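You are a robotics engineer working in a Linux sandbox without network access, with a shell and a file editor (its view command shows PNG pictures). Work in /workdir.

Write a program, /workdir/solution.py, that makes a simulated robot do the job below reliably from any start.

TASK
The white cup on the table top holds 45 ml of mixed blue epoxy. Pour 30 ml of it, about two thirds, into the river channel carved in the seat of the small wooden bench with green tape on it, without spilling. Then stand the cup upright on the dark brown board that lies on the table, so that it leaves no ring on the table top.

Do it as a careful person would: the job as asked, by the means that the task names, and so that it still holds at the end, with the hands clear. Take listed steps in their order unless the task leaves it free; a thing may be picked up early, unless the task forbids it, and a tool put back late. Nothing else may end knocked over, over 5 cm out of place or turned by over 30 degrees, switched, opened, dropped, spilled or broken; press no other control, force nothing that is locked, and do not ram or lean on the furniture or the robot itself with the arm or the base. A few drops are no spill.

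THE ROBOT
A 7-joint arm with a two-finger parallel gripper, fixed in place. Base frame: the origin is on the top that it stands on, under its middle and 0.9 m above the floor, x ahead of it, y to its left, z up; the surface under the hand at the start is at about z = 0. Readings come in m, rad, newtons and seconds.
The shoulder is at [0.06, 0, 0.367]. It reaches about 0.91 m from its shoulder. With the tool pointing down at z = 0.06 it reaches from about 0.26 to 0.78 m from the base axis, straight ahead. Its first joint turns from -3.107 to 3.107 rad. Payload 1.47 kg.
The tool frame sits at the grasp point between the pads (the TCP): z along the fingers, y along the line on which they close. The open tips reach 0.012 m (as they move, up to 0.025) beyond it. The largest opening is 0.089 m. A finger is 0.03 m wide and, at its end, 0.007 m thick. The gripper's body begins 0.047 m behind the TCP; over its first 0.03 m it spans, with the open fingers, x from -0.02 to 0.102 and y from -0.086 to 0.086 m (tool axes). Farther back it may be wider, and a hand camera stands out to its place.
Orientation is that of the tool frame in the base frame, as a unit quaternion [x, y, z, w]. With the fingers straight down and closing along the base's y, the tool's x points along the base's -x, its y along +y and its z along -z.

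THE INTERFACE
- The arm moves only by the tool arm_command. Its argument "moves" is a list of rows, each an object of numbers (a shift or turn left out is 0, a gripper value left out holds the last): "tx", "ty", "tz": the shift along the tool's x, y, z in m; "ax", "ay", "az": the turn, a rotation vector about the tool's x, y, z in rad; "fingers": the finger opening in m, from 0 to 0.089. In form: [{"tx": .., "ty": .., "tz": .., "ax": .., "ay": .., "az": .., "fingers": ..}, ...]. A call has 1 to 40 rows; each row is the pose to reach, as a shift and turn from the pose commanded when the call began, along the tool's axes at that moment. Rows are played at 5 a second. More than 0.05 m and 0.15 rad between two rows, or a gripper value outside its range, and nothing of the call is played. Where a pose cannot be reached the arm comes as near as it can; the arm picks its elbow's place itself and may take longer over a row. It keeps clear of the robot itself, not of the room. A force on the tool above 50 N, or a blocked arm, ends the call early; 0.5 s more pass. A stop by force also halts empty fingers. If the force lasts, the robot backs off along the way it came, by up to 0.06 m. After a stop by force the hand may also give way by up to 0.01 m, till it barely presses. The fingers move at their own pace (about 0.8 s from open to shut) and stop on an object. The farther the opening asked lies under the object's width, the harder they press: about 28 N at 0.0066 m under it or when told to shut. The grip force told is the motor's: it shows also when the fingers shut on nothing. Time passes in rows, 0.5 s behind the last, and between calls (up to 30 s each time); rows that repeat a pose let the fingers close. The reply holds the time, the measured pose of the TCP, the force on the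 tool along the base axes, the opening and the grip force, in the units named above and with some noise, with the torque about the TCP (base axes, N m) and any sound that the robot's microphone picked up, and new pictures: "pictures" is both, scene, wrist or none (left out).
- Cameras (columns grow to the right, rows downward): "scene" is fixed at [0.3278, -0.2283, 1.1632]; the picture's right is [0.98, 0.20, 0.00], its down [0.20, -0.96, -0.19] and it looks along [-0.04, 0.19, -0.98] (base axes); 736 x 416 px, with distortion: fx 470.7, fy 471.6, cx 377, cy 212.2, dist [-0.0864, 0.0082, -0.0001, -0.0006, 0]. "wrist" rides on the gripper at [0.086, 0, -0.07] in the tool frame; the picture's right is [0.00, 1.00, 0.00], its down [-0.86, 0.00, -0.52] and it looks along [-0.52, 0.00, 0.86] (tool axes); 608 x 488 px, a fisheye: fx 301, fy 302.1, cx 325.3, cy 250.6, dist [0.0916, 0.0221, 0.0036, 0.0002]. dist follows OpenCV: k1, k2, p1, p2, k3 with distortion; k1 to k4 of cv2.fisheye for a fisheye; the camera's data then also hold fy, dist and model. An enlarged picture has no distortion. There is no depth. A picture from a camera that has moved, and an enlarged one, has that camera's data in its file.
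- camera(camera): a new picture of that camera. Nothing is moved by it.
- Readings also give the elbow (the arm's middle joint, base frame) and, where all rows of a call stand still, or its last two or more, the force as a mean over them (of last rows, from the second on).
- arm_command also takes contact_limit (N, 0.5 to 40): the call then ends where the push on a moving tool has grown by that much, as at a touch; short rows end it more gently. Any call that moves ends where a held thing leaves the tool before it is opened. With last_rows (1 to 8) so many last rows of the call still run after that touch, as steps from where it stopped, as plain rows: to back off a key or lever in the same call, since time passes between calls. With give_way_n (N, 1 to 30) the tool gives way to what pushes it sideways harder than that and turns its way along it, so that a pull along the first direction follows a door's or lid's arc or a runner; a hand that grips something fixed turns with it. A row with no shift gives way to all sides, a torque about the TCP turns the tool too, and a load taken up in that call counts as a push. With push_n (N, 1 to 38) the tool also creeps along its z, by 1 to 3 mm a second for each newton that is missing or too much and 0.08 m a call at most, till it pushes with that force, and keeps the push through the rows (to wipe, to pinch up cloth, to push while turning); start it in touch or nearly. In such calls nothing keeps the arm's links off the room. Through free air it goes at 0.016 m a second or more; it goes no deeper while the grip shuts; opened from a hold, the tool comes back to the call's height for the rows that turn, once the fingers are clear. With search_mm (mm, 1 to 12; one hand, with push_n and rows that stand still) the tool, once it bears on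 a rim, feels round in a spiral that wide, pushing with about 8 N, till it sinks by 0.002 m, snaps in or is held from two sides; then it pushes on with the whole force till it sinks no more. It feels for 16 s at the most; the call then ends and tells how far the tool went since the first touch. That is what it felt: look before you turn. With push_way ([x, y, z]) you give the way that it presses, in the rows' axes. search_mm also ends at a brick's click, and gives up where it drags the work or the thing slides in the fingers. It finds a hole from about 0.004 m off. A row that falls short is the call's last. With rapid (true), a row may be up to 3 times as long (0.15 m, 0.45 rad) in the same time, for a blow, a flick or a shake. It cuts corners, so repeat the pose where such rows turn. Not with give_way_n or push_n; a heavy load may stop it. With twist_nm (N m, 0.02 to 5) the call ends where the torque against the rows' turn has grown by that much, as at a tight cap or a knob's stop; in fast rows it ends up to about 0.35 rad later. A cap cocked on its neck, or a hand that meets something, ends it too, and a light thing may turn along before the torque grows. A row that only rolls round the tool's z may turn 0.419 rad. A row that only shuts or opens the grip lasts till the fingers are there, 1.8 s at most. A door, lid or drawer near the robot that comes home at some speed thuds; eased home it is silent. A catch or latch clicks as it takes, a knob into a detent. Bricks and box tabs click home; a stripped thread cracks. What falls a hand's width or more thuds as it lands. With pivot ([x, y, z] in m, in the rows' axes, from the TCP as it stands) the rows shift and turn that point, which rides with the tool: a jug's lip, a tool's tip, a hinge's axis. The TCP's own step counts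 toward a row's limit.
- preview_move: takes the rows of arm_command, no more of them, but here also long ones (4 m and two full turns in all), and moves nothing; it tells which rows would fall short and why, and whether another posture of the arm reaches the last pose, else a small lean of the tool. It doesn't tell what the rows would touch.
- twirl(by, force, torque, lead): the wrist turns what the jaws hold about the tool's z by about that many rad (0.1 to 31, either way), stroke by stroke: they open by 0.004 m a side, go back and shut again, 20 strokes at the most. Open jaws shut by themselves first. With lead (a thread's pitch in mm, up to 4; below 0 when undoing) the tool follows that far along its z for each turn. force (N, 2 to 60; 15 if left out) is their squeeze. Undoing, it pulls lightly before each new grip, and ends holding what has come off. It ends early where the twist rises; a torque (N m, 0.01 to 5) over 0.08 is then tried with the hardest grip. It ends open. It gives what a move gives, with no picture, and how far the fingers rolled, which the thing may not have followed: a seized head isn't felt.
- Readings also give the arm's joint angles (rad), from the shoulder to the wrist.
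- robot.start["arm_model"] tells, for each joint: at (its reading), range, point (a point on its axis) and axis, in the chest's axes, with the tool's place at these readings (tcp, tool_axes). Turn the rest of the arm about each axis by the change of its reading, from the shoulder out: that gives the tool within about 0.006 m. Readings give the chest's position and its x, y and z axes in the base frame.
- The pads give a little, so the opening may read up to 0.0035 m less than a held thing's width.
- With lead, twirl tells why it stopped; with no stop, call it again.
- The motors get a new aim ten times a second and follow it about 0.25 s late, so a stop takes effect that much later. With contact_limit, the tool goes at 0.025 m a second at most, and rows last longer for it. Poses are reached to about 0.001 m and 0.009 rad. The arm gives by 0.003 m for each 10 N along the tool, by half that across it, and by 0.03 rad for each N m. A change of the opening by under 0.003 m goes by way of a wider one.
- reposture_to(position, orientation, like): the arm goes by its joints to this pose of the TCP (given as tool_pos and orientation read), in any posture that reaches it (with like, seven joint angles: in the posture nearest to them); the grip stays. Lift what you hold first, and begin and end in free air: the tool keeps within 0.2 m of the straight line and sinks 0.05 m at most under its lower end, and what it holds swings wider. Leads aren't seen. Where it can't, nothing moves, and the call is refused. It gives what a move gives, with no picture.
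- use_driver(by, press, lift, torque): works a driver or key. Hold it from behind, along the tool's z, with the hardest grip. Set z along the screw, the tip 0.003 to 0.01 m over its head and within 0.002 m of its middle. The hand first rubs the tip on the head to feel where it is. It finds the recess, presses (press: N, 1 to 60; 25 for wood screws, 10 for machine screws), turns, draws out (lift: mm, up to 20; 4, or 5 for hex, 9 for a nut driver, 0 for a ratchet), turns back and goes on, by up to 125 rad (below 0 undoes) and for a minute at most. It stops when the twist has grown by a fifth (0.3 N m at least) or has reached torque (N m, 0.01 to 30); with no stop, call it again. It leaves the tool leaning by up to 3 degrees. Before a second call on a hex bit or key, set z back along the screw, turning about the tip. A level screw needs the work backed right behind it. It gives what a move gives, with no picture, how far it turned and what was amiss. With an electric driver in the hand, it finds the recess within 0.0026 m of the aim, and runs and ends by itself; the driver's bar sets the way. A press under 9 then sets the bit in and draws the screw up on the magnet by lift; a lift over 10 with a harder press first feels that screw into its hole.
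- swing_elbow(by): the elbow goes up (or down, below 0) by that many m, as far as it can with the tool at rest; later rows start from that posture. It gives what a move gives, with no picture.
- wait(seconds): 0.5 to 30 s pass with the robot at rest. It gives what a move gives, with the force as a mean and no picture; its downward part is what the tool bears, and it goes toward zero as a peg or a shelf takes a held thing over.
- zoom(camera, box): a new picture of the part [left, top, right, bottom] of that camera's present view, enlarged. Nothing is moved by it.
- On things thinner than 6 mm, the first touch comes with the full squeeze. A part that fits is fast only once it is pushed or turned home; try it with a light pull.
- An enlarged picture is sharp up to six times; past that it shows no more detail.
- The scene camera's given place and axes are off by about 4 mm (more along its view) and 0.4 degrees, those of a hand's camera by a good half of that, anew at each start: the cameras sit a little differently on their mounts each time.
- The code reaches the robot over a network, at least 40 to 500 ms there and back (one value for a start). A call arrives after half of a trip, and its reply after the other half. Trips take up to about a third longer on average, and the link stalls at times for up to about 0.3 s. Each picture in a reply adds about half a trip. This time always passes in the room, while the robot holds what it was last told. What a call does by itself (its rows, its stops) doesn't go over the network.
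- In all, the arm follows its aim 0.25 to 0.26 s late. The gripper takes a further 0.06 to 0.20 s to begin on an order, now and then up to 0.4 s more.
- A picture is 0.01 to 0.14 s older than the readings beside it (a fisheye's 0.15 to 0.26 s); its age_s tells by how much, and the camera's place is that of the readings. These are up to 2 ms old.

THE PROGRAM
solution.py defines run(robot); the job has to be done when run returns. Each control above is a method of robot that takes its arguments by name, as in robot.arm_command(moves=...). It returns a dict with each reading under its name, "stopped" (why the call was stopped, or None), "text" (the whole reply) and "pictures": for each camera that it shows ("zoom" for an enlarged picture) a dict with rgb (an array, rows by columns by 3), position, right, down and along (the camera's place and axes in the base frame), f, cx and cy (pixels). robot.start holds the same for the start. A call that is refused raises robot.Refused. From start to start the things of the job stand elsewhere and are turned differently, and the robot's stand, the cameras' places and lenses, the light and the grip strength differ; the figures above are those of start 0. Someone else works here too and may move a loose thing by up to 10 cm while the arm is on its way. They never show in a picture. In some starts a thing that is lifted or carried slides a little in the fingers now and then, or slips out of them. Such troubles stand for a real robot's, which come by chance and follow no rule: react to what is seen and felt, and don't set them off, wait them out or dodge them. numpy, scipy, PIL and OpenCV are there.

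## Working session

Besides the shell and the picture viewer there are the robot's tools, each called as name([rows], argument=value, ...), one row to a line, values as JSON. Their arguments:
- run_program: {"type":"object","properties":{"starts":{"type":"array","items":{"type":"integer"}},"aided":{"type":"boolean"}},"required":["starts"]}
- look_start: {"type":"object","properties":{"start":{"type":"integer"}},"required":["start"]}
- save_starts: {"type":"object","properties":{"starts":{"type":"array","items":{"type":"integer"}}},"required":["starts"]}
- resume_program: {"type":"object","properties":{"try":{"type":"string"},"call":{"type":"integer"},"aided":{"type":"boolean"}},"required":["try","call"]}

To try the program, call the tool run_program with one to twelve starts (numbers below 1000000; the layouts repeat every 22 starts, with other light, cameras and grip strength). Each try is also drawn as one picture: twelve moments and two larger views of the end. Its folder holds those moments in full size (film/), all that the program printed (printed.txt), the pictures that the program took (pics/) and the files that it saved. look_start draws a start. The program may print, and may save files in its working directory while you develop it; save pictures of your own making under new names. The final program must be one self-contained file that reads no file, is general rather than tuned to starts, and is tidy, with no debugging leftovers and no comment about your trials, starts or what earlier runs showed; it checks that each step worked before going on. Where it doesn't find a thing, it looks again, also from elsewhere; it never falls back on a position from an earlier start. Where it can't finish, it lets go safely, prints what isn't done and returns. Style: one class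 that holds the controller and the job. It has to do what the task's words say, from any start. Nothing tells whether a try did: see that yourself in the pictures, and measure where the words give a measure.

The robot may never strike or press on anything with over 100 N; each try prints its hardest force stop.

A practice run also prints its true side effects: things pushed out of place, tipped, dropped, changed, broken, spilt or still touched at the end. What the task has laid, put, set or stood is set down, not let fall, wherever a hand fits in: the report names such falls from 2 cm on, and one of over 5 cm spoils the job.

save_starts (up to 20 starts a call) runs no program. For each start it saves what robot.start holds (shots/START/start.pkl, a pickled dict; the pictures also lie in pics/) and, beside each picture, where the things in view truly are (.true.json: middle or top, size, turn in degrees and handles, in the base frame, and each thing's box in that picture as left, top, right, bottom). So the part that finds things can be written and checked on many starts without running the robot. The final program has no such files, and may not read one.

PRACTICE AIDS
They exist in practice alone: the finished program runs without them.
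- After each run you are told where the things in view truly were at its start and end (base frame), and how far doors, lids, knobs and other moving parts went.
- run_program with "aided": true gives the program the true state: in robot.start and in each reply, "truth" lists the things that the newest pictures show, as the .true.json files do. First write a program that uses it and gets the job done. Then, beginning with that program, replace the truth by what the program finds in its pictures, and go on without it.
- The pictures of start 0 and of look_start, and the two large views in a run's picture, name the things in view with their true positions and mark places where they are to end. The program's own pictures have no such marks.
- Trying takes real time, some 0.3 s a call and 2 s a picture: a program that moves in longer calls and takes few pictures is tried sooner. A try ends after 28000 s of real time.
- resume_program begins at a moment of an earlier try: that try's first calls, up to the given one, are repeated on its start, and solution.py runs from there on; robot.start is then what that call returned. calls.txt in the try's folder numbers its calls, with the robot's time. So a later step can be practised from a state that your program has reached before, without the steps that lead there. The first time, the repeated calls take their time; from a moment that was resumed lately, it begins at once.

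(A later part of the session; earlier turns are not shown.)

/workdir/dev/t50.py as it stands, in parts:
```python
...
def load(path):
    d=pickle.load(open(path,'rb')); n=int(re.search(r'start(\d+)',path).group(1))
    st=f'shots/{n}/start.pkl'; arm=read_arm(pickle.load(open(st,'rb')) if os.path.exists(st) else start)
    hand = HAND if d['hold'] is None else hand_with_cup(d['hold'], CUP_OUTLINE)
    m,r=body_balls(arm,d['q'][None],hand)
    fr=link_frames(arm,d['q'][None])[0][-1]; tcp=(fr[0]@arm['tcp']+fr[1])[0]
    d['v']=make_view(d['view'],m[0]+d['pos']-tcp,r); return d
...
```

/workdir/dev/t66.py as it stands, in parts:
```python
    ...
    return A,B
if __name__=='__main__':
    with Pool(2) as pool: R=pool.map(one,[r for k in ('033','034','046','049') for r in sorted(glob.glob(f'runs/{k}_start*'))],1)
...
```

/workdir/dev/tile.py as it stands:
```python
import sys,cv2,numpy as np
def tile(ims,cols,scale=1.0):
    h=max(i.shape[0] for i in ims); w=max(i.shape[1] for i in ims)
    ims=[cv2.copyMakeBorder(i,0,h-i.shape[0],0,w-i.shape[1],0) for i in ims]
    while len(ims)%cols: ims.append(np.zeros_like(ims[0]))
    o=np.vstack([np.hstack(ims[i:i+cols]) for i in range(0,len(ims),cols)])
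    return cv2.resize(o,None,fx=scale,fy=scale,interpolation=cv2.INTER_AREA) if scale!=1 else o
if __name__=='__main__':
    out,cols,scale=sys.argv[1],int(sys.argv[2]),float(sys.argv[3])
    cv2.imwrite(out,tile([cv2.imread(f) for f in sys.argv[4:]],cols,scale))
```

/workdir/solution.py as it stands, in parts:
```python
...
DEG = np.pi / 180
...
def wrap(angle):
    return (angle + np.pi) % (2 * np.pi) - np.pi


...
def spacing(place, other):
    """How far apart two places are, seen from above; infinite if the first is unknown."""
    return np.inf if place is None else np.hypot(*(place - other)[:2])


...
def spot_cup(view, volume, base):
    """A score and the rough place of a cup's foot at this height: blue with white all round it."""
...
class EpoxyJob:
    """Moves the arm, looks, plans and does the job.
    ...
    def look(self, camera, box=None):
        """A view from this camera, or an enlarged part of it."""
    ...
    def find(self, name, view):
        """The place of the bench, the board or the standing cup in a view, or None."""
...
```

run_program(starts=[136,137,138,139,140,141,142,143,144,145,146,147])

```text
start 136: the program ran to its end; ended at 121 s after 62 calls; force stops 0; side effects: none; picture: runs/050_start136/film.png
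truly, at the start (base frame, m): mixing cup middle [0.672, 0.007, 0.047], turned 29.0 degrees; model bench middle [0.953, 0.009, 0.1], turned 7.0 degrees; walnut offcut middle [0.916, -0.271, 0.01], turned -93.0 degrees
truly, at the end (base frame, m): mixing cup middle [0.834, -0.265, 0.066], turned -31.0 degrees; model bench middle [0.953, 0.009, 0.1], turned 7.0 degrees; walnut offcut middle [0.916, -0.271, 0.01], turned -93.0 degrees; short tape strip middle [0.849, -0.073, 0.183], turned 7.0 degrees; long tape strip middle [1.021, -0.038, 0.178], turned 7.0 degrees
truly, parts that move: rasp disc turns from 0 (shut) to 360 (open) degrees: 0 at the start, 0 to 0 on the way, 0 at the end; grinder switch slides from 0 (shut) to 12 (open) mm: 0 at the start, 0 to 0 on the way, 0 at the end; tape tail turns from -8 (shut) to 120 (open) degrees: 0 at the start, 0 to 0 on the way, 0 at the end
Poured about 31 ml into the channel.
The cup stands on the board.

start 137: the program ran to its end; ended at 133 s after 63 calls; force stops 0; side effects: none; picture: runs/050_start137/film.png
truly, at the start (base frame, m): mixing cup middle [0.596, -0.327, 0.047], turned -164.0 degrees; model bench middle [0.696, 0.106, 0.1], turned 91.0 degrees; walnut offcut middle [0.804, -0.279, 0.01], turned 19.0 degrees
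truly, at the end (base frame, m): mixing cup middle [0.803, -0.279, 0.066], turned 168.0 degrees; model bench middle [0.696, 0.106, 0.1], turned 91.0 degrees; walnut offcut middle [0.804, -0.279, 0.01], turned 19.0 degrees; short tape strip middle [0.762, -0.007, 0.183], turned 91.0 degrees
truly, parts that move: cam clamp lever turns from 0 (shut) to 90 (open) degrees: 0 at the start, 0 to 0 on the way, 0 at the end
Poured about 29 ml into the channel.
The cup stands on the board.

start 138: the program ran to its end; ended at 136 s after 63 calls; force stops 0; side effects: none; picture: runs/050_start138/film.png
truly, at the start (base frame, m): mixing cup middle [0.48, 0.026, 0.047], turned -2.0 degrees; model bench middle [0.55, 0.484, 0.1], turned 51.0 degrees; walnut offcut middle [0.854, 0.259, 0.01], turned 120.0 degrees; short tape strip middle [0.531, 0.353, 0.183], turned 51.0 degrees; rasp disc middle [0.276, 0.053, 0.101], turned to 0.0 degrees (shut 0.0, open 360.0); angle grinder middle [0.228, 0.165, 0.043], turned 113.0 degrees; long tape strip middle [0.63, 0.497, 0.178], turned 51.0 degrees
truly, at the end (base frame, m): mixing cup middle [0.823, 0.236, 0.066], turned -69.0 degrees; model bench middle [0.55, 0.484, 0.1], turned 51.0 degrees; walnut offcut middle [0.854, 0.259, 0.01], turned 120.0 degrees; short tape strip middle [0.531, 0.353, 0.183], turned 51.0 degrees; long tape strip middle [0.63, 0.497, 0.178], turned 51.0 degrees
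truly, parts that move: rasp disc turns from 0 (shut) to 360 (open) degrees: 0 at the start, 0 to 0 on the way, 0 at the end; cam clamp lever turns from 0 (shut) to 90 (open) degrees: 0 at the start, 0 to 0 on the way, 0 at the end; grinder switch slides from 0 (shut) to 12 (open) mm: 0 at the start, 0 to 0 on the way, 0 at the end; tape tail turns from -8 (shut) to 120 (open) degrees: 0 at the start, 0 to 0 on the way, 0 at the end
Poured about 30 ml into the channel.
The cup stands on the board.

start 139: the program ran to its end; ended at 145 s after 65 calls; force stops 0; side effects: none; picture: runs/050_start139/film.png
truly, at the start (base frame, m): mixing cup middle [0.305, 0.255, 0.047], turned -136.0 degrees; model bench middle [0.456, 0.117, 0.1], turned -149.0 degrees; walnut offcut middle [0.269, 0.591, 0.01], turned -176.0 degrees
truly, at the end (base frame, m): mixing cup middle [0.305, 0.255, 0.047], turned -136.0 degrees; model bench middle [0.456, 0.117, 0.1], turned -149.0 degrees; walnut offcut middle [0.269, 0.591, 0.01], turned -176.0 degrees; lid middle [0.046, -0.555, 0.184], turned -135.0 degrees; lid middle [-0.014, -0.622, 0.149], turned -135.0 degrees; resin bottle middle [0.046, -0.555, 0.094], turned -135.0 degrees; hardener bottle middle [-0.014, -0.622, 0.077], turned -135.0 degrees; stir stick middle [-0.103, -0.696, 0.093], turned -45.0 degrees; stir stick middle [-0.101, -0.698, 0.093], turned -45.0 degrees; stir stick middle [-0.099, -0.699, 0.093], turned -45.0 degrees; lid middle [-0.025, -0.449, 0.042], turned -135.0 degrees; resin pump middle [-0.232, -0.787, 0.231], slid to -0.0 (shut 0.0, open 0.025); stick tin middle [-0.113, -0.686, 0.057], turned -135.0 degrees; pearl pigment pot middle [-0.025, -0.449, 0.022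], turned -135.0 degrees; lid middle [-0.088, -0.385, 0.042], turned -135.0 degrees; pearl pigment sachet middle [-0.109, -0.498, 0.004]
truly, parts that move: resin pump slides from 0 (shut) to 25 (open) mm: -0 at the start, -0 to -0 on the way, -0 at the end
Trouble: the cup is not where it was.
Trouble: the cup does not show where it stood.
Trouble: the cup is not where it was.
Trouble: the cup does not show where it stood.
Trouble: the cup does not show where it stood.
Trouble: the cup is not where it was.
Trouble: the cup is not where it was.
Not done: 30 ml were to be poured; about 0 ml have left the cup.
Not done: the cup is not on the board.

start 140: the program ran to its end; ended at 116 s after 63 calls; force stops 0; side effects: none; picture: runs/050_start140/film.png
truly, at the start (base frame, m): mixing cup middle [0.625, -0.221, 0.047], turned -14.0 degrees; model bench middle [0.762, -0.046, 0.1], turned 166.0 degrees; walnut offcut middle [0.639, -0.341, 0.01], turned -93.0 degrees; rasp disc middle [0.283, -0.057, 0.101], turned to 0.0 degrees (shut 0.0, open 360.0); cam clamp lever middle [0.272, -0.226, 0.016], turned to 0.0 degrees (shut 0.0, open 90.0)
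truly, at the end (base frame, m): mixing cup middle [0.641, -0.338, 0.066], turned -23.0 degrees; model bench middle [0.762, -0.046, 0.1], turned 166.0 degrees; walnut offcut middle [0.639, -0.341, 0.01], turned -93.0 degrees
truly, parts that move: rasp disc turns from 0 (shut) to 360 (open) degrees: 0 at the start, 0 to 0 on the way, 0 at the end; cam clamp lever turns from 0 (shut) to 90 (open) degrees: 0 at the start, 0 to 0 on the way, 0 at the end; tape tail turns from -8 (shut) to 120 (open) degrees: 0 at the start, 0 to 0 on the way, 0 at the end
Poured about 30 ml into the channel.
The cup stands on the board.

start 141: the program ran to its end; ended at 119 s after 64 calls; force stops 0; side effects: none; picture: runs/050_start141/film.png
truly, at the start (base frame, m): mixing cup middle [0.569, -0.169, 0.047], turned 108.0 degrees; model bench middle [0.764, -0.056, 0.1], turned -70.0 degrees; walnut offcut middle [0.622, -0.474, 0.01], turned 142.0 degrees; rasp disc middle [0.283, -0.057, 0.101], turned to 0.0 degrees (shut 0.0, open 360.0)
truly, at the end (base frame, m): mixing cup middle [0.619, -0.479, 0.066], turned 39.0 degrees; model bench middle [0.764, -0.056, 0.1], turned -70.0 degrees; walnut offcut middle [0.622, -0.474, 0.01], turned 142.0 degrees; long tape strip middle [0.733, -0.136, 0.178], turned -70.0 degrees
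truly, parts that move: rasp disc turns from 0 (shut) to 360 (open) degrees: 0 at the start, 0 to 0 on the way, 0 at the end; cam clamp lever turns from 0 (shut) to 90 (open) degrees: 0 at the start, 0 to 0 on the way, 0 at the end
Poured about 30 ml into the channel.
The cup stands on the board.

start 142: the program ran to its end; ended at 120 s after 62 calls; force stops 0; side effects: none; picture: runs/050_start142/film.png
truly, at the start (base frame, m): mixing cup middle [0.586, 0.027, 0.047], turned -91.0 degrees; model bench middle [0.251, -0.23, 0.1], turned 9.0 degrees; walnut offcut middle [0.371, 0.096, 0.01], turned 169.0 degrees
truly, at the end (base frame, m): mixing cup middle [0.366, 0.073, 0.066], turned -169.0 degrees; model bench middle [0.251, -0.23, 0.1], turned 9.0 degrees; walnut offcut middle [0.371, 0.096, 0.01], turned 169.0 degrees; long tape strip middle [0.32, -0.275, 0.178], turned 9.0 degrees
truly, parts that move: rasp disc turns from 0 (shut) to 360 (open) degrees: 0 at the start, 0 to 0 on the way, 0 at the end; cam clamp lever turns from 0 (shut) to 90 (open) degrees: 0 at the start, 0 to 0 on the way, 0 at the end; grinder switch slides from 0 (shut) to 12 (open) mm: 0 at the start, 0 to 0 on the way, 0 at the end; tape tail turns from -8 (shut) to 120 (open) degrees: 0 at the start, 0 to 0 on the way, 0 at the end
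Poured about 31 ml into the channel.
The cup stands on the board.

start 143: the program ran to its end; ended at 125 s after 62 calls; force stops 0; side effects: none; picture: runs/050_start143/film.png
truly, at the start (base frame, m): mixing cup middle [0.735, -0.355, 0.047], turned -3.0 degrees; model bench middle [0.567, -0.076, 0.1], turned -153.0 degrees; walnut offcut middle [0.543, -0.502, 0.01], turned 98.0 degrees; long tape strip middle [0.481, -0.055, 0.178], turned -153.0 degrees; short tape strip middle [0.638, 0.041, 0.183], turned -153.0 degrees
truly, at the end (base frame, m): mixing cup middle [0.543, -0.504, 0.066], turned -6.0 degrees; model bench middle [0.567, -0.076, 0.1], turned -153.0 degrees; walnut offcut middle [0.543, -0.502, 0.01], turned 97.0 degrees
truly, parts that move: rasp disc turns from 0 (shut) to 360 (open) degrees: 0 at the start, 0 to 0 on the way, 0 at the end; cam clamp lever turns from 0 (shut) to 90 (open) degrees: 0 at the start, 0 to 0 on the way, 0 at the end
Poured about 30 ml into the channel.
The cup stands on the board.

start 144: the program ran to its end; ended at 127 s after 62 calls; force stops 0; side effects: none; picture: runs/050_start144/film.png
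truly, at the start (base frame, m): mixing cup middle [0.3, -0.468, 0.047], turned -172.0 degrees; model bench middle [0.55, -0.642, 0.1], turned -136.0 degrees; walnut offcut middle [0.19, -0.624, 0.01], turned 23.0 degrees; long tape strip middle [0.469, -0.643, 0.178], turned -136.0 degrees; short tape strip middle [0.587, -0.517, 0.183], turned -136.0 degrees; rasp disc middle [0.124, -0.205, 0.101], turned to 0.0 degrees (shut 0.0, open 360.0)
truly, at the end (base frame, m): mixing cup middle [0.19, -0.624, 0.066], turned -154.0 degrees; model bench middle [0.55, -0.642, 0.1], turned -136.0 degrees; walnut offcut middle [0.19, -0.624, 0.01], turned 23.0 degrees; long tape strip middle [0.469, -0.643, 0.178], turned -136.0 degrees; short tape strip middle [0.587, -0.517, 0.183], turned -136.0 degrees
truly, parts that move: rasp disc turns from 0 (shut) to 360 (open) degrees: 0 at the start, 0 to 0 on the way, 0 at the end; cam clamp lever turns from 0 (shut) to 90 (open) degrees: 0 at the start, 0 to 0 on the way, 0 at the end
Poured about 30 ml into the channel.
The cup stands on the board.

start 145: the program ran to its end; ended at 114 s after 61 calls; force stops 0; side effects: none; picture: runs/050_start145/film.png
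truly, at the start (base frame, m): mixing cup middle [0.272, 0.127, 0.047], turned 22.0 degrees; model bench middle [0.275, -0.257, 0.1], turned -175.0 degrees; walnut offcut middle [0.568, 0.153, 0.01], turned -71.0 degrees; short tape strip middle [0.382, -0.179, 0.183], turned -175.0 degrees; long tape strip middle [0.21, -0.208, 0.178], turned -175.0 degrees
truly, at the end (base frame, m): mixing cup middle [0.563, 0.152, 0.066], turned 128.0 degrees; model bench middle [0.275, -0.257, 0.1], turned -175.0 degrees; walnut offcut middle [0.568, 0.153, 0.01], turned -71.0 degrees; cam clamp lever middle [0.778, 0.026, 0.016], turned to 0.0 degrees (shut 0.0, open 90.0)
truly, parts that move: tape tail turns from -8 (shut) to 120 (open) degrees: 0 at the start, 0 to 0 on the way, 0 at the end; cam clamp lever turns from 0 (shut) to 90 (open) degrees: 0 at the start, 0 to 0 on the way, 0 at the end; rasp disc turns from 0 (shut) to 360 (open) degrees: 0 at the start, 0 to 0 on the way, 0 at the end
Poured about 29 ml into the channel.
The cup stands on the board.

start 146: the program ran to its end; ended at 139 s after 65 calls; force stops 0; side effects: none; picture: runs/050_start146/film.png
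truly, at the start (base frame, m): mixing cup middle [0.465, 0.027, 0.047], turned 48.0 degrees; model bench middle [0.336, -0.379, 0.1], turned 72.0 degrees; walnut offcut middle [0.292, 0.319, 0.01], turned 72.0 degrees; long tape strip middle [0.423, -0.339, 0.178], turned 72.0 degrees; short tape strip middle [0.363, -0.509, 0.183], turned 72.0 degrees
truly, at the end (base frame, m): mixing cup middle [0.345, 0.299, 0.066], turned 63.0 degrees; model bench middle [0.336, -0.379, 0.1], turned 72.0 degrees; walnut offcut middle [0.292, 0.319, 0.01], turned 72.0 degrees
truly, parts that move: rasp disc turns from 0 (shut) to 360 (open) degrees: 0 at the start, 0 to 0 on the way, 0 at the end; cam clamp lever turns from 0 (shut) to 90 (open) degrees: 0 at the start, 0 to 0 on the way, 0 at the end; grinder switch slides from 0 (shut) to 12 (open) mm: 0 at the start, 0 to 0 on the way, 0 at the end; tape tail turns from -8 (shut) to 120 (open) degrees: 0 at the start, 0 to 0 on the way, 0 at the end
Poured about 31 ml into the channel.
The cup stands on the board.

start 147: the program ran to its end; ended at 122 s after 62 calls; force stops 0; side effects: none; picture: runs/050_start147/film.png
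truly, at the start (base frame, m): mixing cup middle [0.473, -0.227, 0.047], turned 47.0 degrees; model bench middle [0.879, -0.205, 0.1], turned -108.0 degrees; walnut offcut middle [0.659, -0.563, 0.01], turned 116.0 degrees; rasp disc middle [0.333, -0.107, 0.101], turned to 0.0 degrees (shut 0.0, open 360.0)
truly, at the end (base frame, m): mixing cup middle [0.661, -0.561, 0.066], turned -43.0 degrees; model bench middle [0.879, -0.205, 0.1], turned -108.0 degrees; walnut offcut middle [0.659, -0.563, 0.01], turned 116.0 degrees; long tape strip middle [0.792, -0.244, 0.178], turned -108.0 degrees
truly, parts that move: rasp disc turns from 0 (shut) to 360 (open) degrees: 0 at the start, 0 to 0 on the way, 0 at the end; cam clamp lever turns from 0 (shut) to 90 (open) degrees: 0 at the start, 0 to 0 on the way, 0 at the end; grinder switch slides from 0 (shut) to 12 (open) mm: 0 at the start, 0 to 0 on the way, 0 at the end; clamp drawer slides from 0 (shut) to 380 (open) mm: 0 at the start, 0 to 0 on the way, 0 at the end
Poured about 29 ml into the channel.
The cup stands on the board.
```

```bash
cd /workdir; r=runs/050_start139/pics; ls $r | grep png | tr '\n' ' '; python3 dev/tile.py out/a.png 3 0.85 $(ls $r/*.png | sed -n '3,14p'); sed -n '120,221p' src/c_vision.py
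```

```text
000_scene.png 000_wrist.png 001_scene.png 002_wrist.png 005_scene.png 006_wrist.png 011_scene.png 012_wrist.png 015_scene.png 016_wrist.png 019_wrist.png 025_scene.png 026_wrist.png 029_scene.png 030_wrist.png 035_scene.png 036_wrist.png 039_scene.png 040_wrist.png 043_wrist.png 049_scene.png 050_wrist.png 053_scene.png 054_wrist.png 057_wrist.png 063_scene.png 064_wrist.png 067_scene.png 068_wrist.png 073_scene.png 074_wrist.png 077_scene.png 078_wrist.png     seen = visible(view, plane).astype(np.float32)
    layers = fft.rfft2([sample(view, blur(image.astype(np.float32), 1), plane) * seen
                        for image in images] + [seen], size)
    best = (-np.inf, None)
    for yaw in yaws:
        masks = np.array(shapes(on_thing((0, 0, -yaw), -patch, 0)[..., :2]), np.float32)
        masks = fft.rfft2(masks / masks.sum((1, 2), keepdims=True), size)

        def spread(layer, mask):
            return fft.irfft2(layers[layer] * masks[mask], size)[middle]

        shares = [spread(-1, mask) for mask in range(len(masks))]
        score = judge(lambda layer, mask: spread(layer, mask) / np.maximum(shares[mask], 0.05),
                      shares[0])
        cell = np.unravel_index(score.argmax(), score.shape)
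        best = max(best, (float(score[cell]), np.r_[plane[cell][:2], yaw]), key=score_of)
    return best


def beyond(local, half):
    return (abs(local) - half).max(-1)


def spot_bench(view):
    """The rough place of the bench: a pale wooden seat with the darker channel in it."""
    light, warm, yellow = colours(view)
    wood = ramp(warm, 0.15, 0.26) * ramp(light, -0.95, -0.7) * ramp(yellow, 0.03, 0.1)

    def shapes(local):
        out, off = beyond(local, SEAT_HALF), channel_distance(local)
        inside = out < -0.004
        return (inside, (out > 0.004) & (out < 0.02), inside & (off < CHANNEL_HALF),
                inside & (off > CHANNEL_HALF + 0.003) & (off < CHANNEL_HALF + 0.02))

    def judge(mean, share):
        channel = np.clip(mean(1, 3) - mean(1, 2), -0.2, 0.2)
        return (mean(0, 0) - 0.5 * mean(0, 1) + 2 * channel) * ramp(share, 0.2, 0.6)

    score, place = search_table(view, SEAT_HEIGHT, (wood, np.clip(light, -0.9, 0.3)), shapes, judge,
                                np.arange(0, 360, 5) * DEG)
    return place if score > 1.1 else None


def spot_board(view):
    """The rough place of the board: a dark brown strip on the white table."""
    light, warm, yellow = colours(view)
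    brown = ramp(warm, 0.15, 0.28) * ramp(-light, 0.4, 0.6) * ramp(yellow, -0.04, 0.03)
    table = ramp(light, -0.6, -0.35) * (1 - ramp(warm, 0.15, 0.3))

    def shapes(local):
        out = beyond(local, BOARD_HALF)
        return out < -0.003, (out > 0.006) & (out < 0.025)

    def judge(mean, share):
        return (mean(0, 0) - mean(0, 1)) * ramp(mean(1, 1), 0.1, 0.4) * ramp(share, 0.2, 0.6)

    score, place = search_table(view, BOARD_HEIGHT, (brown, table), shapes, judge,
                                np.arange(0, 180, 3) * DEG)
    return place if score > 0.7 else None


def spot_cup(view, volume, base):
    """A score and the rough place of a cup's foot at this height: blue with white all round it."""
    light, warm, _ = colours(view)
    level, radius = pool_of(volume)
    blue = (ramp(-warm, 0.25, 0.6) * view["clear"]).astype(np.float32)
    white = (ramp(light, -1.1, -0.7) * (1 - ramp(abs(warm), 0.15, 0.3))).astype(np.float32)
    _, _, stats, middles = cv2.connectedComponentsWithStats((blue > 0.5).astype(np.uint8))
    pool = np.vstack([ring(r * radius, level, 16) for r in (0.3, 0.6, 0.85)])
    wall = np.vstack([ring(radius + 0.008, level), ring(0.037, 0.08), ring(0.042, 0.09)])
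    shifts = on_thing((0, 0, 0), grid((0.03, 0.03), 0.002), 0).reshape(-1, 1, 3)
    best = (0.45, None)
    for way in rays(view, middles)[1:][stats[1:, cv2.CC_STAT_AREA] > 25]:
        middle = view["position"] + way * (base + level - view["position"][2]) / min(way[2], -1e-3)
        if np.hypot(*middle[:2]) > 1.1 or middle[0] < -0.2:
            continue
        feet = middle - level * UP + shifts
        to_eye = view["position"] - middle
        at_rim = pool + to_eye * (CUP_HEIGHT - level) / to_eye[2]
        open_pool = pool[np.hypot(at_rim[:, 0], at_rim[:, 1]) < RIM_RADIUS]
        if len(open_pool) < 12:
            continue
        on_pool = wall + to_eye * (level - wall[:, 2:]) / to_eye[2]
        open_wall = wall[np.hypot(on_pool[:, 0], on_pool[:, 1]) > radius + 0.004]
        whiteness = sample(view, white, feet + open_wall).mean(1)
        score = np.sqrt(sample(view, blue, feet + open_pool).mean(1)) * ramp(whiteness, 0.6, 1)
        best = max(best, (score.max(), feet[score.argmax(), 0]), key=score_of)
    return best


def clutter_heights(view, board):
    """For each pixel, how tall the thing may be that shows there: wood lies low, tools do not."""
    light, warm, yellow = colours(view)
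    wooden = (warm > 0.15) & (yellow > 0.3 * warm) & (light > -1)
    tall = ~wooden & ((light < -1) | (np.ptp([warm, yellow, 0 * warm], axis=0) > 0.3))
    heights = np.float32(0.055 * wooden + 0.11 * tall)
    if board is not None:
        edge = on_thing(board, outline(BOARD_HALF + 0.008)[0], BOARD_HEIGHT / 2)
        cv2.fillPoly(heights, [project(view, edge)[np.argsort(np.arctan2(*in_thing(board, edge)))]
                               .clip(-1e4, 1e4).astype(np.int32)], 0)
    speck = max(round(0.009 * view["f"] / view["position"][2]), 1)
    return ndimage.grey_dilation(ndimage.grey_opening(heights, speck), 2 * speck)
```

View /workdir/out/a.png

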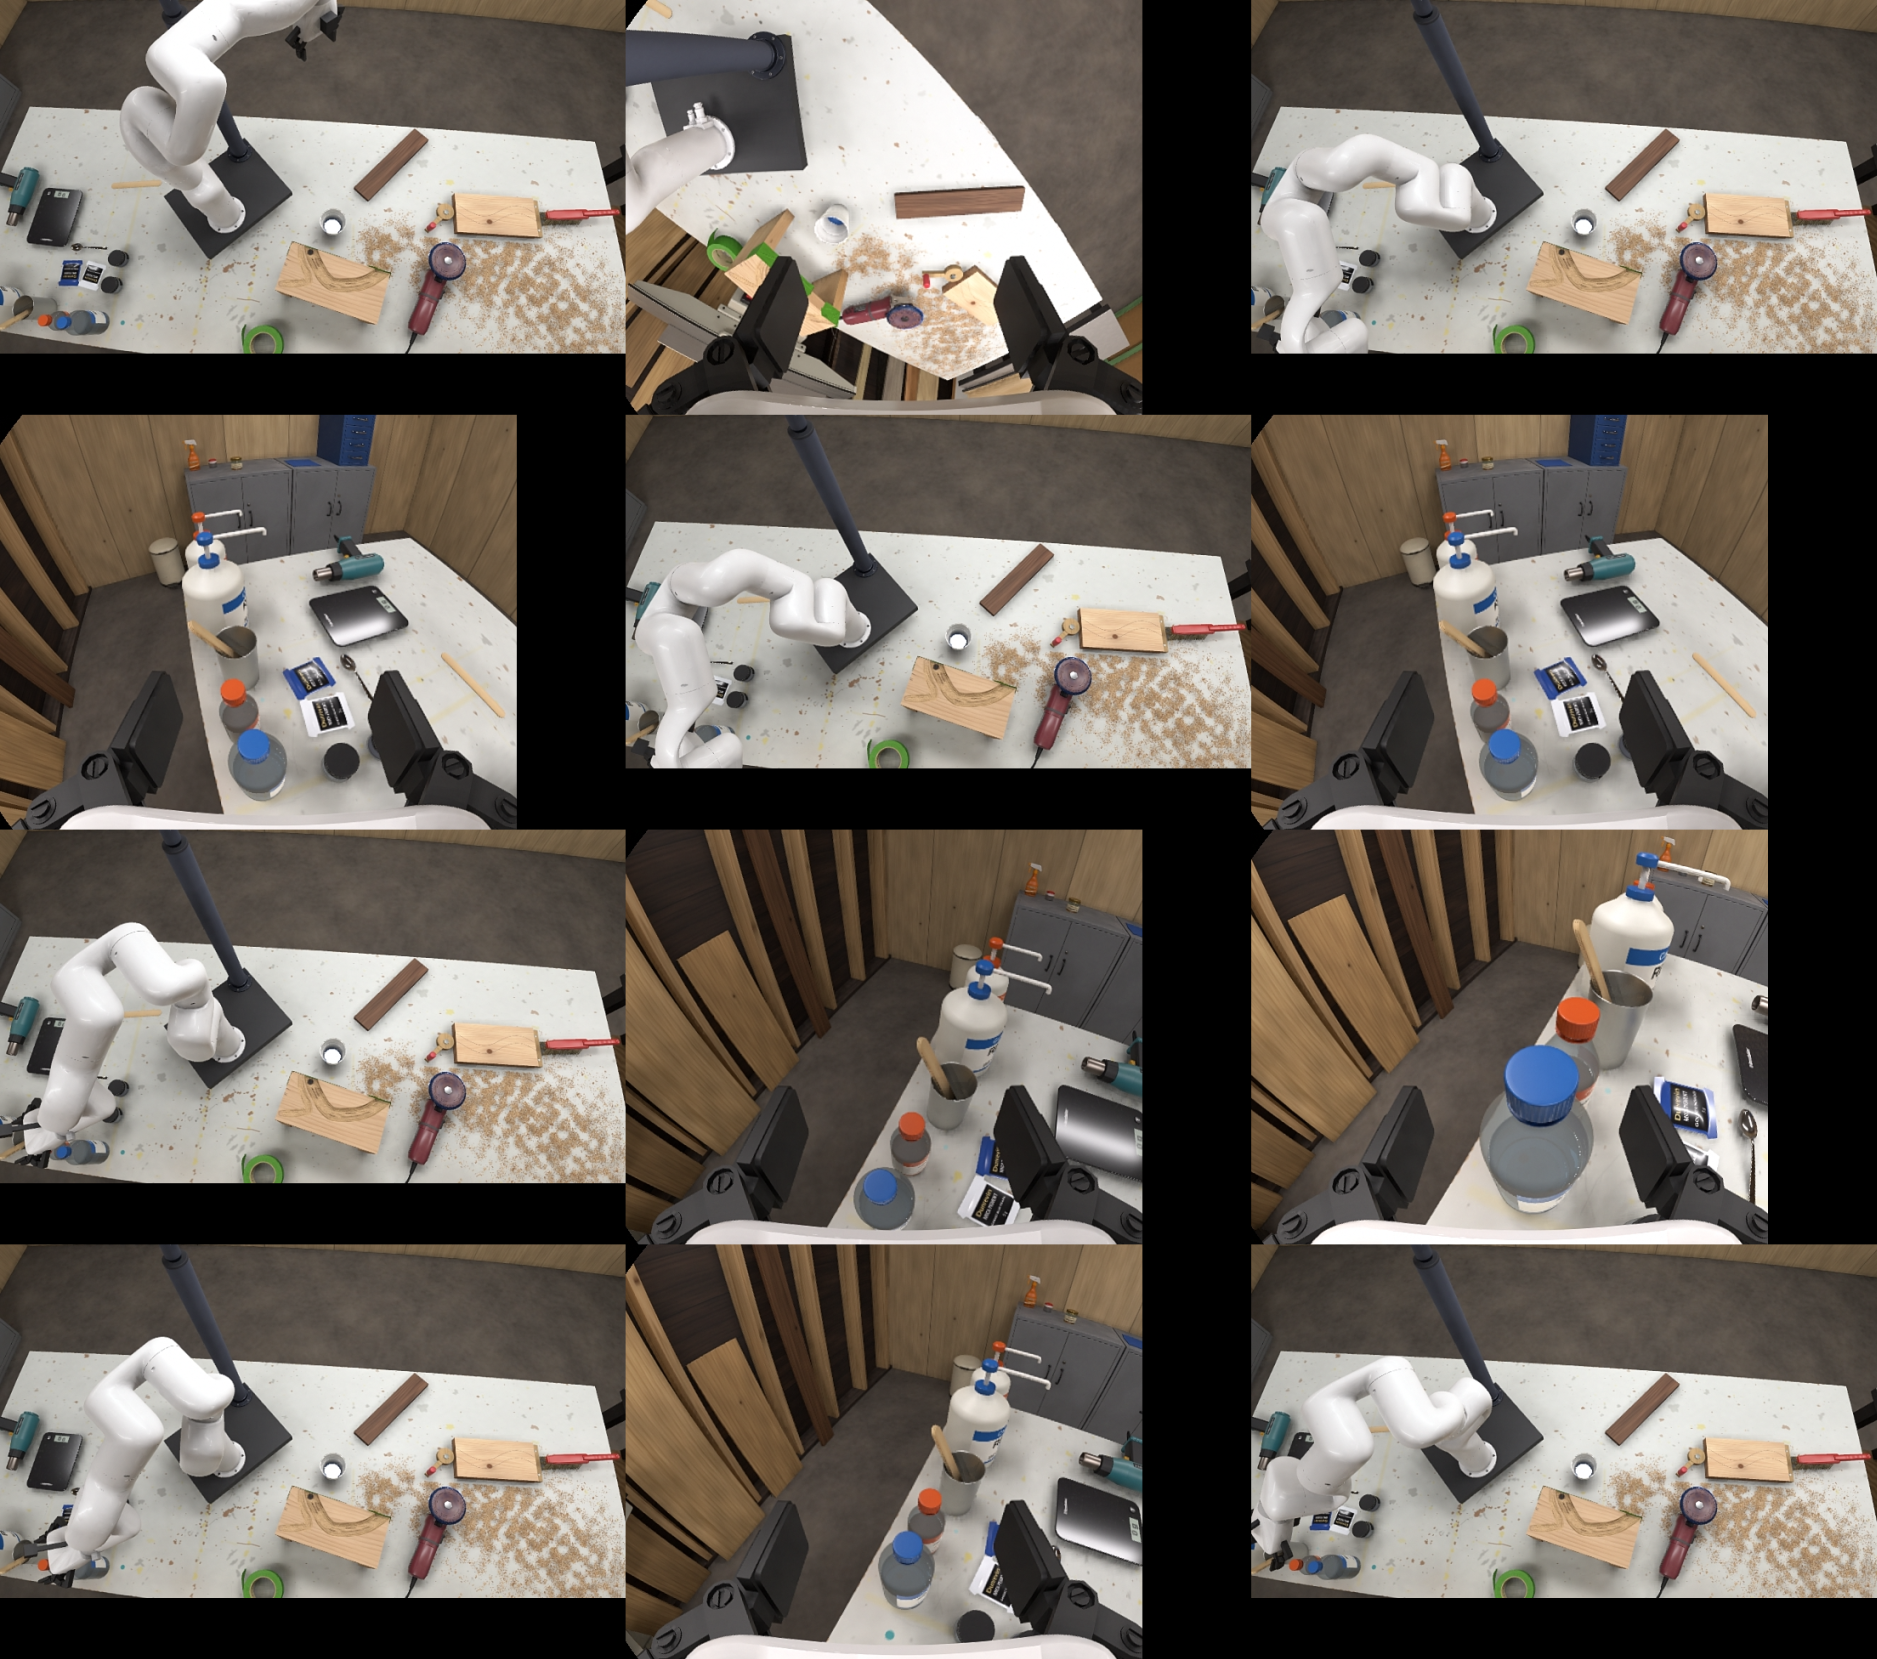

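```bash
cd /workdir; ls shots | sort -n | tr '\n' ' '; ls shots/0 shots/0/pics; cat shots/0/pics/*scene.true.json | head -30; grep -l shots dev/*.py | tail -5
```

```text
0 1 2 3 4 5 6 7 8 9 10 11 12 13 14 15 16 17 18 19 20 21 22 23 24 25 26 27 28 29 30 31 32 33 34 35 36 37 38 39 shots/0:
pics
start.pkl

shots/0/pics:
000_scene.json
000_scene.png
000_scene.true.json
000_wrist.json
000_wrist.png
000_wrist.true.json
{"time_s": 0.0, "things": [{"name": "mixing cup", "centre": [0.636, 0.121, 0.047], "size": [0.088, 0.086, 0.095], "yaw": 14.0, "tilt": 0, "foot_top_z": [0.0, 0.095], "box": [512, 169, 553, 206]}, {"name": "model bench", "centre": [0.336, -0.207, 0.1], "size": [0.296, 0.144, 0.2], "yaw": 95.0, "tilt": 0, "foot_top_z": [0.0, 0.2], "box": [339, 222, 426, 378]}, {"name": "walnut offcut", "centre": [0.325, 0.252, 0.01], "size": [0.073, 0.354, 0.019], "yaw": 3.0, "tilt": 0, "foot_top_z": [0.0, 0.019], "box": [390, 60, 434, 192]}, {"name": "long tape strip", "centre": [0.385, -0.142, 0.178], "size": [0.181, 0.054, 0.037], "yaw": 95.0, "tilt": 90, "foot_top_z": [0.151, 0.205], "box": [405, 227, 427, 312]}]}dev/t46.py
dev/t5.py
dev/t50.py
dev/t6.py
dev/t7.py
```

save_starts(starts=[139,1000,1001,1002,1003,1004,1005,1006,1007,1008,1009,1010,1011,1012,1013,1014,1015,1016,1017,1018])

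```text
shots/139: start.pkl, pics/000_scene.true.json, pics/000_wrist.true.json
shots/1000: start.pkl, pics/000_scene.true.json, pics/000_wrist.true.json
shots/1001: start.pkl, pics/000_scene.true.json, pics/000_wrist.true.json
shots/1002: start.pkl, pics/000_scene.true.json, pics/000_wrist.true.json
shots/1003: start.pkl, pics/000_scene.true.json, pics/000_wrist.true.json
shots/1004: start.pkl, pics/000_scene.true.json, pics/000_wrist.true.json
shots/1005: start.pkl, pics/000_scene.true.json, pics/000_wrist.true.json
shots/1006: start.pkl, pics/000_scene.true.json, pics/000_wrist.true.json
shots/1007: start.pkl, pics/000_scene.true.json, pics/000_wrist.true.json
shots/1008: start.pkl, pics/000_scene.true.json, pics/000_wrist.true.json
shots/1009: start.pkl, pics/000_scene.true.json, pics/000_wrist.true.json
shots/1010: start.pkl, pics/000_scene.true.json, pics/000_wrist.true.json
shots/1011: start.pkl, pics/000_scene.true.json, pics/000_wrist.true.json
shots/1012: start.pkl, pics/000_scene.true.json, pics/000_wrist.true.json
shots/1013: start.pkl, pics/000_scene.true.json, pics/000_wrist.true.json
shots/1014: start.pkl, pics/000_scene.true.json, pics/000_wrist.true.json
shots/1015: start.pkl, pics/000_scene.true.json, pics/000_wrist.true.json
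shots/1016: start.pkl, pics/000_scene.true.json, pics/000_wrist.true.json
shots/1017: start.pkl, pics/000_scene.true.json, pics/000_wrist.true.json
shots/1018: start.pkl, pics/000_scene.true.json, pics/000_wrist.true.json
```

```bash
cd /workdir; cat > dev/t67.py <<'E'
# the finders on saved starts
import sys,glob,json,pickle,os; sys.path.insert(0,'.')
import solution as S
from solution import *
from multiprocessing import Pool
cv2.setNumThreads(1)
class Fake:
    Refused=KeyError
    def __init__(s,d): s.start=d
    def camera(s,camera): return s.start
def truth(n):
    T={}
    for m in glob.glob('shots/*'):
        if int(m[6:])%22==n%22:
            for f in glob.glob(m+'/pics/*.true.json'):
                for t in json.load(open(f))['things']: T[t['name']]=t
    return T
def one(n):
    j=EpoxyJob(Fake(pickle.load(open(f'shots/{n}/start.pkl','rb')))); T=truth(n); o=f'{n} L{n%22}'; bad=False
    for cam in ('scene','wrist'):
        v=j.look(cam); o+=f' | {cam}'
        for name,key in (('bench','model bench'),('board','walnut offcut')):
            p=j.find(name,v); e=spacing(p,np.array(T[key]['centre']))*1000
            o+=f' {name} {e:.0f}'; bad|=(30<e<np.inf) or (cam=='scene' and e>30)
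            if p is not None and name=='bench' and abs(wrap(p[2]-T[key]['yaw']*DEG))>0.1: bad=True; o+=' YAW'
        s,p=spot_cup(v,45,0); e=spacing(p,np.array(T['mixing cup']['centre']))*1000
        o+=f' cup {s:.2f} {e:.0f}'; bad|=(40<e<np.inf) or (cam=='scene' and s<0.7)
    return o+(' <<<<' if bad else '')
if __name__=='__main__':
    ns=sorted(n for n in (int(m[6:]) for m in glob.glob('shots/*')) if n>=int(sys.argv[1]) and os.path.exists(f'shots/{n}/start.pkl'))
    with Pool(2) as p:
        for o in p.imap(one,ns): print(o,flush=True)
E
export OMP_NUM_THREADS=1 OPENBLAS_NUM_THREADS=1; nohup python3 dev/t67.py 0 > /tmp/t67.txt 2>&1 &
```

```text
(no output)
```

save_starts(starts=[1019,1020,1021,1022,1023,1024,1025,1026,1027,1028,1029,1030,1031,1032,1033,1034,1035,1036,1037,1038])

```text
shots/1019: start.pkl, pics/000_scene.true.json, pics/000_wrist.true.json
shots/1020: start.pkl, pics/000_scene.true.json, pics/000_wrist.true.json
shots/1021: start.pkl, pics/000_scene.true.json, pics/000_wrist.true.json
shots/1022: start.pkl, pics/000_scene.true.json, pics/000_wrist.true.json
shots/1023: start.pkl, pics/000_scene.true.json, pics/000_wrist.true.json
shots/1024: start.pkl, pics/000_scene.true.json, pics/000_wrist.true.json
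shots/1025: start.pkl, pics/000_scene.true.json, pics/000_wrist.true.json
shots/1026: start.pkl, pics/000_scene.true.json, pics/000_wrist.true.json
shots/1027: start.pkl, pics/000_scene.true.json, pics/000_wrist.true.json
shots/1028: start.pkl, pics/000_scene.true.json, pics/000_wrist.true.json
shots/1029: start.pkl, pics/000_scene.true.json, pics/000_wrist.true.json
shots/1030: start.pkl, pics/000_scene.true.json, pics/000_wrist.true.json
shots/1031: start.pkl, pics/000_scene.true.json, pics/000_wrist.true.json
shots/1032: start.pkl, pics/000_scene.true.json, pics/000_wrist.true.json
shots/1033: start.pkl, pics/000_scene.true.json, pics/000_wrist.true.json
shots/1034: start.pkl, pics/000_scene.true.json, pics/000_wrist.true.json
shots/1035: start.pkl, pics/000_scene.true.json, pics/000_wrist.true.json
shots/1036: start.pkl, pics/000_scene.true.json, pics/000_wrist.true.json
shots/1037: start.pkl, pics/000_scene.true.json, pics/000_wrist.true.json
shots/1038: start.pkl, pics/000_scene.true.json, pics/000_wrist.true.json
```

save_starts(starts=[1039,1040,1041,1042,1043,1044,1045,1046,1047,1048,1049,1050,1051,1052,1053,1054,1055,1056,1057,1058])

```text
shots/1039: start.pkl, pics/000_scene.true.json, pics/000_wrist.true.json
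shots/1040: start.pkl, pics/000_scene.true.json, pics/000_wrist.true.json
shots/1041: start.pkl, pics/000_scene.true.json, pics/000_wrist.true.json
shots/1042: start.pkl, pics/000_scene.true.json, pics/000_wrist.true.json
shots/1043: start.pkl, pics/000_scene.true.json, pics/000_wrist.true.json
shots/1044: start.pkl, pics/000_scene.true.json, pics/000_wrist.true.json
shots/1045: start.pkl, pics/000_scene.true.json, pics/000_wrist.true.json
shots/1046: start.pkl, pics/000_scene.true.json, pics/000_wrist.true.json
shots/1047: start.pkl, pics/000_scene.true.json, pics/000_wrist.true.json
shots/1048: start.pkl, pics/000_scene.true.json, pics/000_wrist.true.json
shots/1049: start.pkl, pics/000_scene.true.json, pics/000_wrist.true.json
shots/1050: start.pkl, pics/000_scene.true.json, pics/000_wrist.true.json
shots/1051: start.pkl, pics/000_scene.true.json, pics/000_wrist.true.json
shots/1052: start.pkl, pics/000_scene.true.json, pics/000_wrist.true.json
shots/1053: start.pkl, pics/000_scene.true.json, pics/000_wrist.true.json
shots/1054: start.pkl, pics/000_scene.true.json, pics/000_wrist.true.json
shots/1055: start.pkl, pics/000_scene.true.json, pics/000_wrist.true.json
shots/1056: start.pkl, pics/000_scene.true.json, pics/000_wrist.true.json
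shots/1057: start.pkl, pics/000_scene.true.json, pics/000_wrist.true.json
shots/1058: start.pkl, pics/000_scene.true.json, pics/000_wrist.true.json
```

```bash
cd /workdir; cat /tmp/t67.txt
```

```text
0 L0 | scene bench 4 board inf cup 0.99 5 | wrist bench 3 board 2 cup 1.00 2 <<<<
1 L1 | scene bench 3 board 0 cup 1.00 2 | wrist bench inf board 1 cup 1.00 2
2 L2 | scene bench 8 board 8 cup 0.65 12 | wrist bench inf board 1 cup 1.00 3 <<<<
3 L3 | scene bench 2 board 2 cup 1.00 4 | wrist bench 1 board 3 cup 0.99 4
4 L4 | scene bench 7 board 7 cup 1.00 6 | wrist bench 4 board 2 cup 0.95 2
5 L5 | scene bench 9 board 8 cup 0.98 11 | wrist bench inf board 3 cup 0.99 3
6 L6 | scene bench 2 board 3 cup 0.91 12 | wrist bench 2 board 4 cup 1.00 2
7 L7 | scene bench 9 board 8 cup 1.00 9 | wrist bench inf board 4 cup 0.98 1
8 L8 | scene bench 3 board 4 cup 0.45 inf | wrist bench inf board 2 cup 0.95 4 <<<<
9 L9 | scene bench 10 board 14 cup 0.98 14 | wrist bench inf board 4 cup 0.45 inf
10 L10 | scene bench 1 board 1 cup 0.96 4 | wrist bench inf board 4 cup 0.45 inf
11 L11 | scene bench 6 board 8 cup 0.97 8 | wrist bench 2 board 2 cup 0.45 inf
12 L12 | scene bench 5 board 1 cup 1.00 2 | wrist bench inf board 3 cup 0.99 1
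13 L13 | scene bench 5 board 4 cup 1.00 4 | wrist bench 5 board 4 cup 0.45 inf
14 L14 | scene bench 1 board 2 cup 0.52 19 | wrist bench 1 board inf cup 0.45 inf <<<<
15 L15 | scene bench 6 board 1 cup 0.99 3 | wrist bench inf board inf cup 0.45 inf
16 L16 | scene bench inf board 3 cup 1.00 4 | wrist bench 2 board 7 cup 0.45 inf <<<<
17 L17 | scene bench 4 board 5 cup 1.00 7 | wrist bench inf board 1 cup 0.45 inf
18 L18 | scene bench 10 board 13 cup 0.98 13 | wrist bench inf board 7 cup 0.45 inf
19 L19 | scene bench 8 board 8 cup 0.93 6 | wrist bench inf board 1 cup 0.99 1
20 L20 | scene bench 2 board 2 cup 1.00 2 | wrist bench 8 board 5 cup 0.45 inf
21 L21 | scene bench 1 board 2 cup 1.00 3 | wrist bench inf board inf cup 0.45 inf
22 L0 | scene bench 8 board 8 cup 1.00 7 | wrist bench inf board inf cup 0.99 1
23 L1 | scene bench 9 board 6 cup 1.00 8 | wrist bench 1 board 2 cup 1.00 2
24 L2 | scene bench 5 board 6 cup 0.97 10 | wrist bench inf board 2 cup 0.45 inf
25 L3 | scene bench 3 board 3 cup 1.00 2 | wrist bench 2 board 2 cup 0.91 2
26 L4 | scene bench 3 board 5 cup 1.00 6 | wrist bench 2 board inf cup 0.45 inf
27 L5 | scene bench 6 board 9 cup 0.59 10 | wrist bench 4 board inf cup 0.45 inf <<<<
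28 L6 | scene bench 8 board 12 cup 1.00 10 | wrist bench 3 board 12 cup 0.45 inf
29 L7 | scene bench 6 board 10 cup 0.70 9 | wrist bench inf board 2 cup 0.45 inf <<<<
30 L8 | scene bench 2 board 2 cup 0.45 inf | wrist bench 2 board 2 cup 0.97 3 <<<<
31 L9 | scene bench 4 board 6 cup 0.99 4 | wrist bench 5 board 3 cup 0.89 2
32 L10 | scene bench 3 board 3 cup 0.92 5 | wrist bench 1 board 2 cup 0.99 3
33 L11 | scene bench 6 board 8 cup 1.00 8 | wrist bench inf board 5 cup 0.45 inf
34 L12 | scene bench 4 board 3 cup 1.00 6 | wrist bench inf board 3 cup 0.45 inf
35 L13 | scene bench 11 board 13 cup 0.99 14 | wrist bench 1 board 3 cup 0.45 inf
36 L14 | scene bench 5 board 3 cup 1.00 3 | wrist bench 4 board 2 cup 0.98 2
37 L15 | scene bench 14 board 19 cup 0.98 18 | wrist bench 2 board 2 cup 0.93 5
38 L16 | scene bench 5 board 6 cup 0.99 4 | wrist bench 2 board 4 cup 0.45 inf
39 L17 | scene bench 4 board 3 cup 0.45 inf | wrist bench 1 board 4 cup 0.97 2 <<<<
139 L7 | scene bench 1 board 3 cup 0.48 845 | wrist bench inf board 4 cup 0.45 inf <<<<
1000 L10 | scene bench 3 board 5 cup 1.00 7 | wrist bench 0 board 4 cup 0.98 2
1001 L11 | scene bench 5 board 3 cup 0.97 6 | wrist bench 2 board 2 cup 0.45 inf
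1002 L12 | scene bench 7 board 8 cup 0.99 5 | wrist bench 8 board 5 cup 1.00 2
1003 L13 | scene bench 10 board 8 cup 1.00 6 | wrist bench 2 board 2 cup 0.68 4
1004 L14 | scene bench 5 board 6 cup 1.00 7 | wrist bench 2 board 1 cup 0.70 5
1005 L15 | scene bench 5 board 7 cup 0.99 8 | wrist bench inf board inf cup 0.45 inf
1006 L16 | scene bench 10 board inf cup 0.64 7 | wrist bench 4 board inf cup 1.00 6 <<<<
1007 L17 | scene bench 14 board 15 cup 0.45 inf | wrist bench 1 board inf cup 1.00 3 <<<<
1008 L18 | scene bench 7 board 7 cup 0.52 23 | wrist bench inf board 3 cup 0.45 inf <<<<
1009 L19 | scene bench 4 board 4 cup 0.45 inf | wrist bench inf board 3 cup 1.00 3 <<<<
1010 L20 | scene bench 8 board 7 cup 0.66 11 | wrist bench inf board 2 cup 0.45 inf <<<<
1011 L21 | scene bench 14 board 10 cup 1.00 13 | wrist bench inf board 2 cup 0.45 inf
1012 L0 | scene bench 6 board 4 cup 1.00 6 | wrist bench 7 board 6 cup 0.45 inf
1013 L1 | scene bench inf board 5 cup 0.53 12 | wrist bench 1 board 3 cup 0.65 21 <<<<
1014 L2 | scene bench 3 board 1 cup 0.45 inf | wrist bench inf board 3 cup 0.99 4 <<<<
1015 L3 | scene bench 13 board 14 cup 0.45 inf | wrist bench 1 board 4 cup 1.00 2 <<<<
1016 L4 | scene bench 6 board 6 cup 1.00 5 | wrist bench inf board inf cup 0.45 inf
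1017 L5 | scene bench 2 board 1 cup 0.45 inf | wrist bench inf board 2 cup 0.45 inf <<<<
1018 L6 | scene bench 11 board 10 cup 1.00 7 | wrist bench 3 board 9 cup 0.45 inf
```

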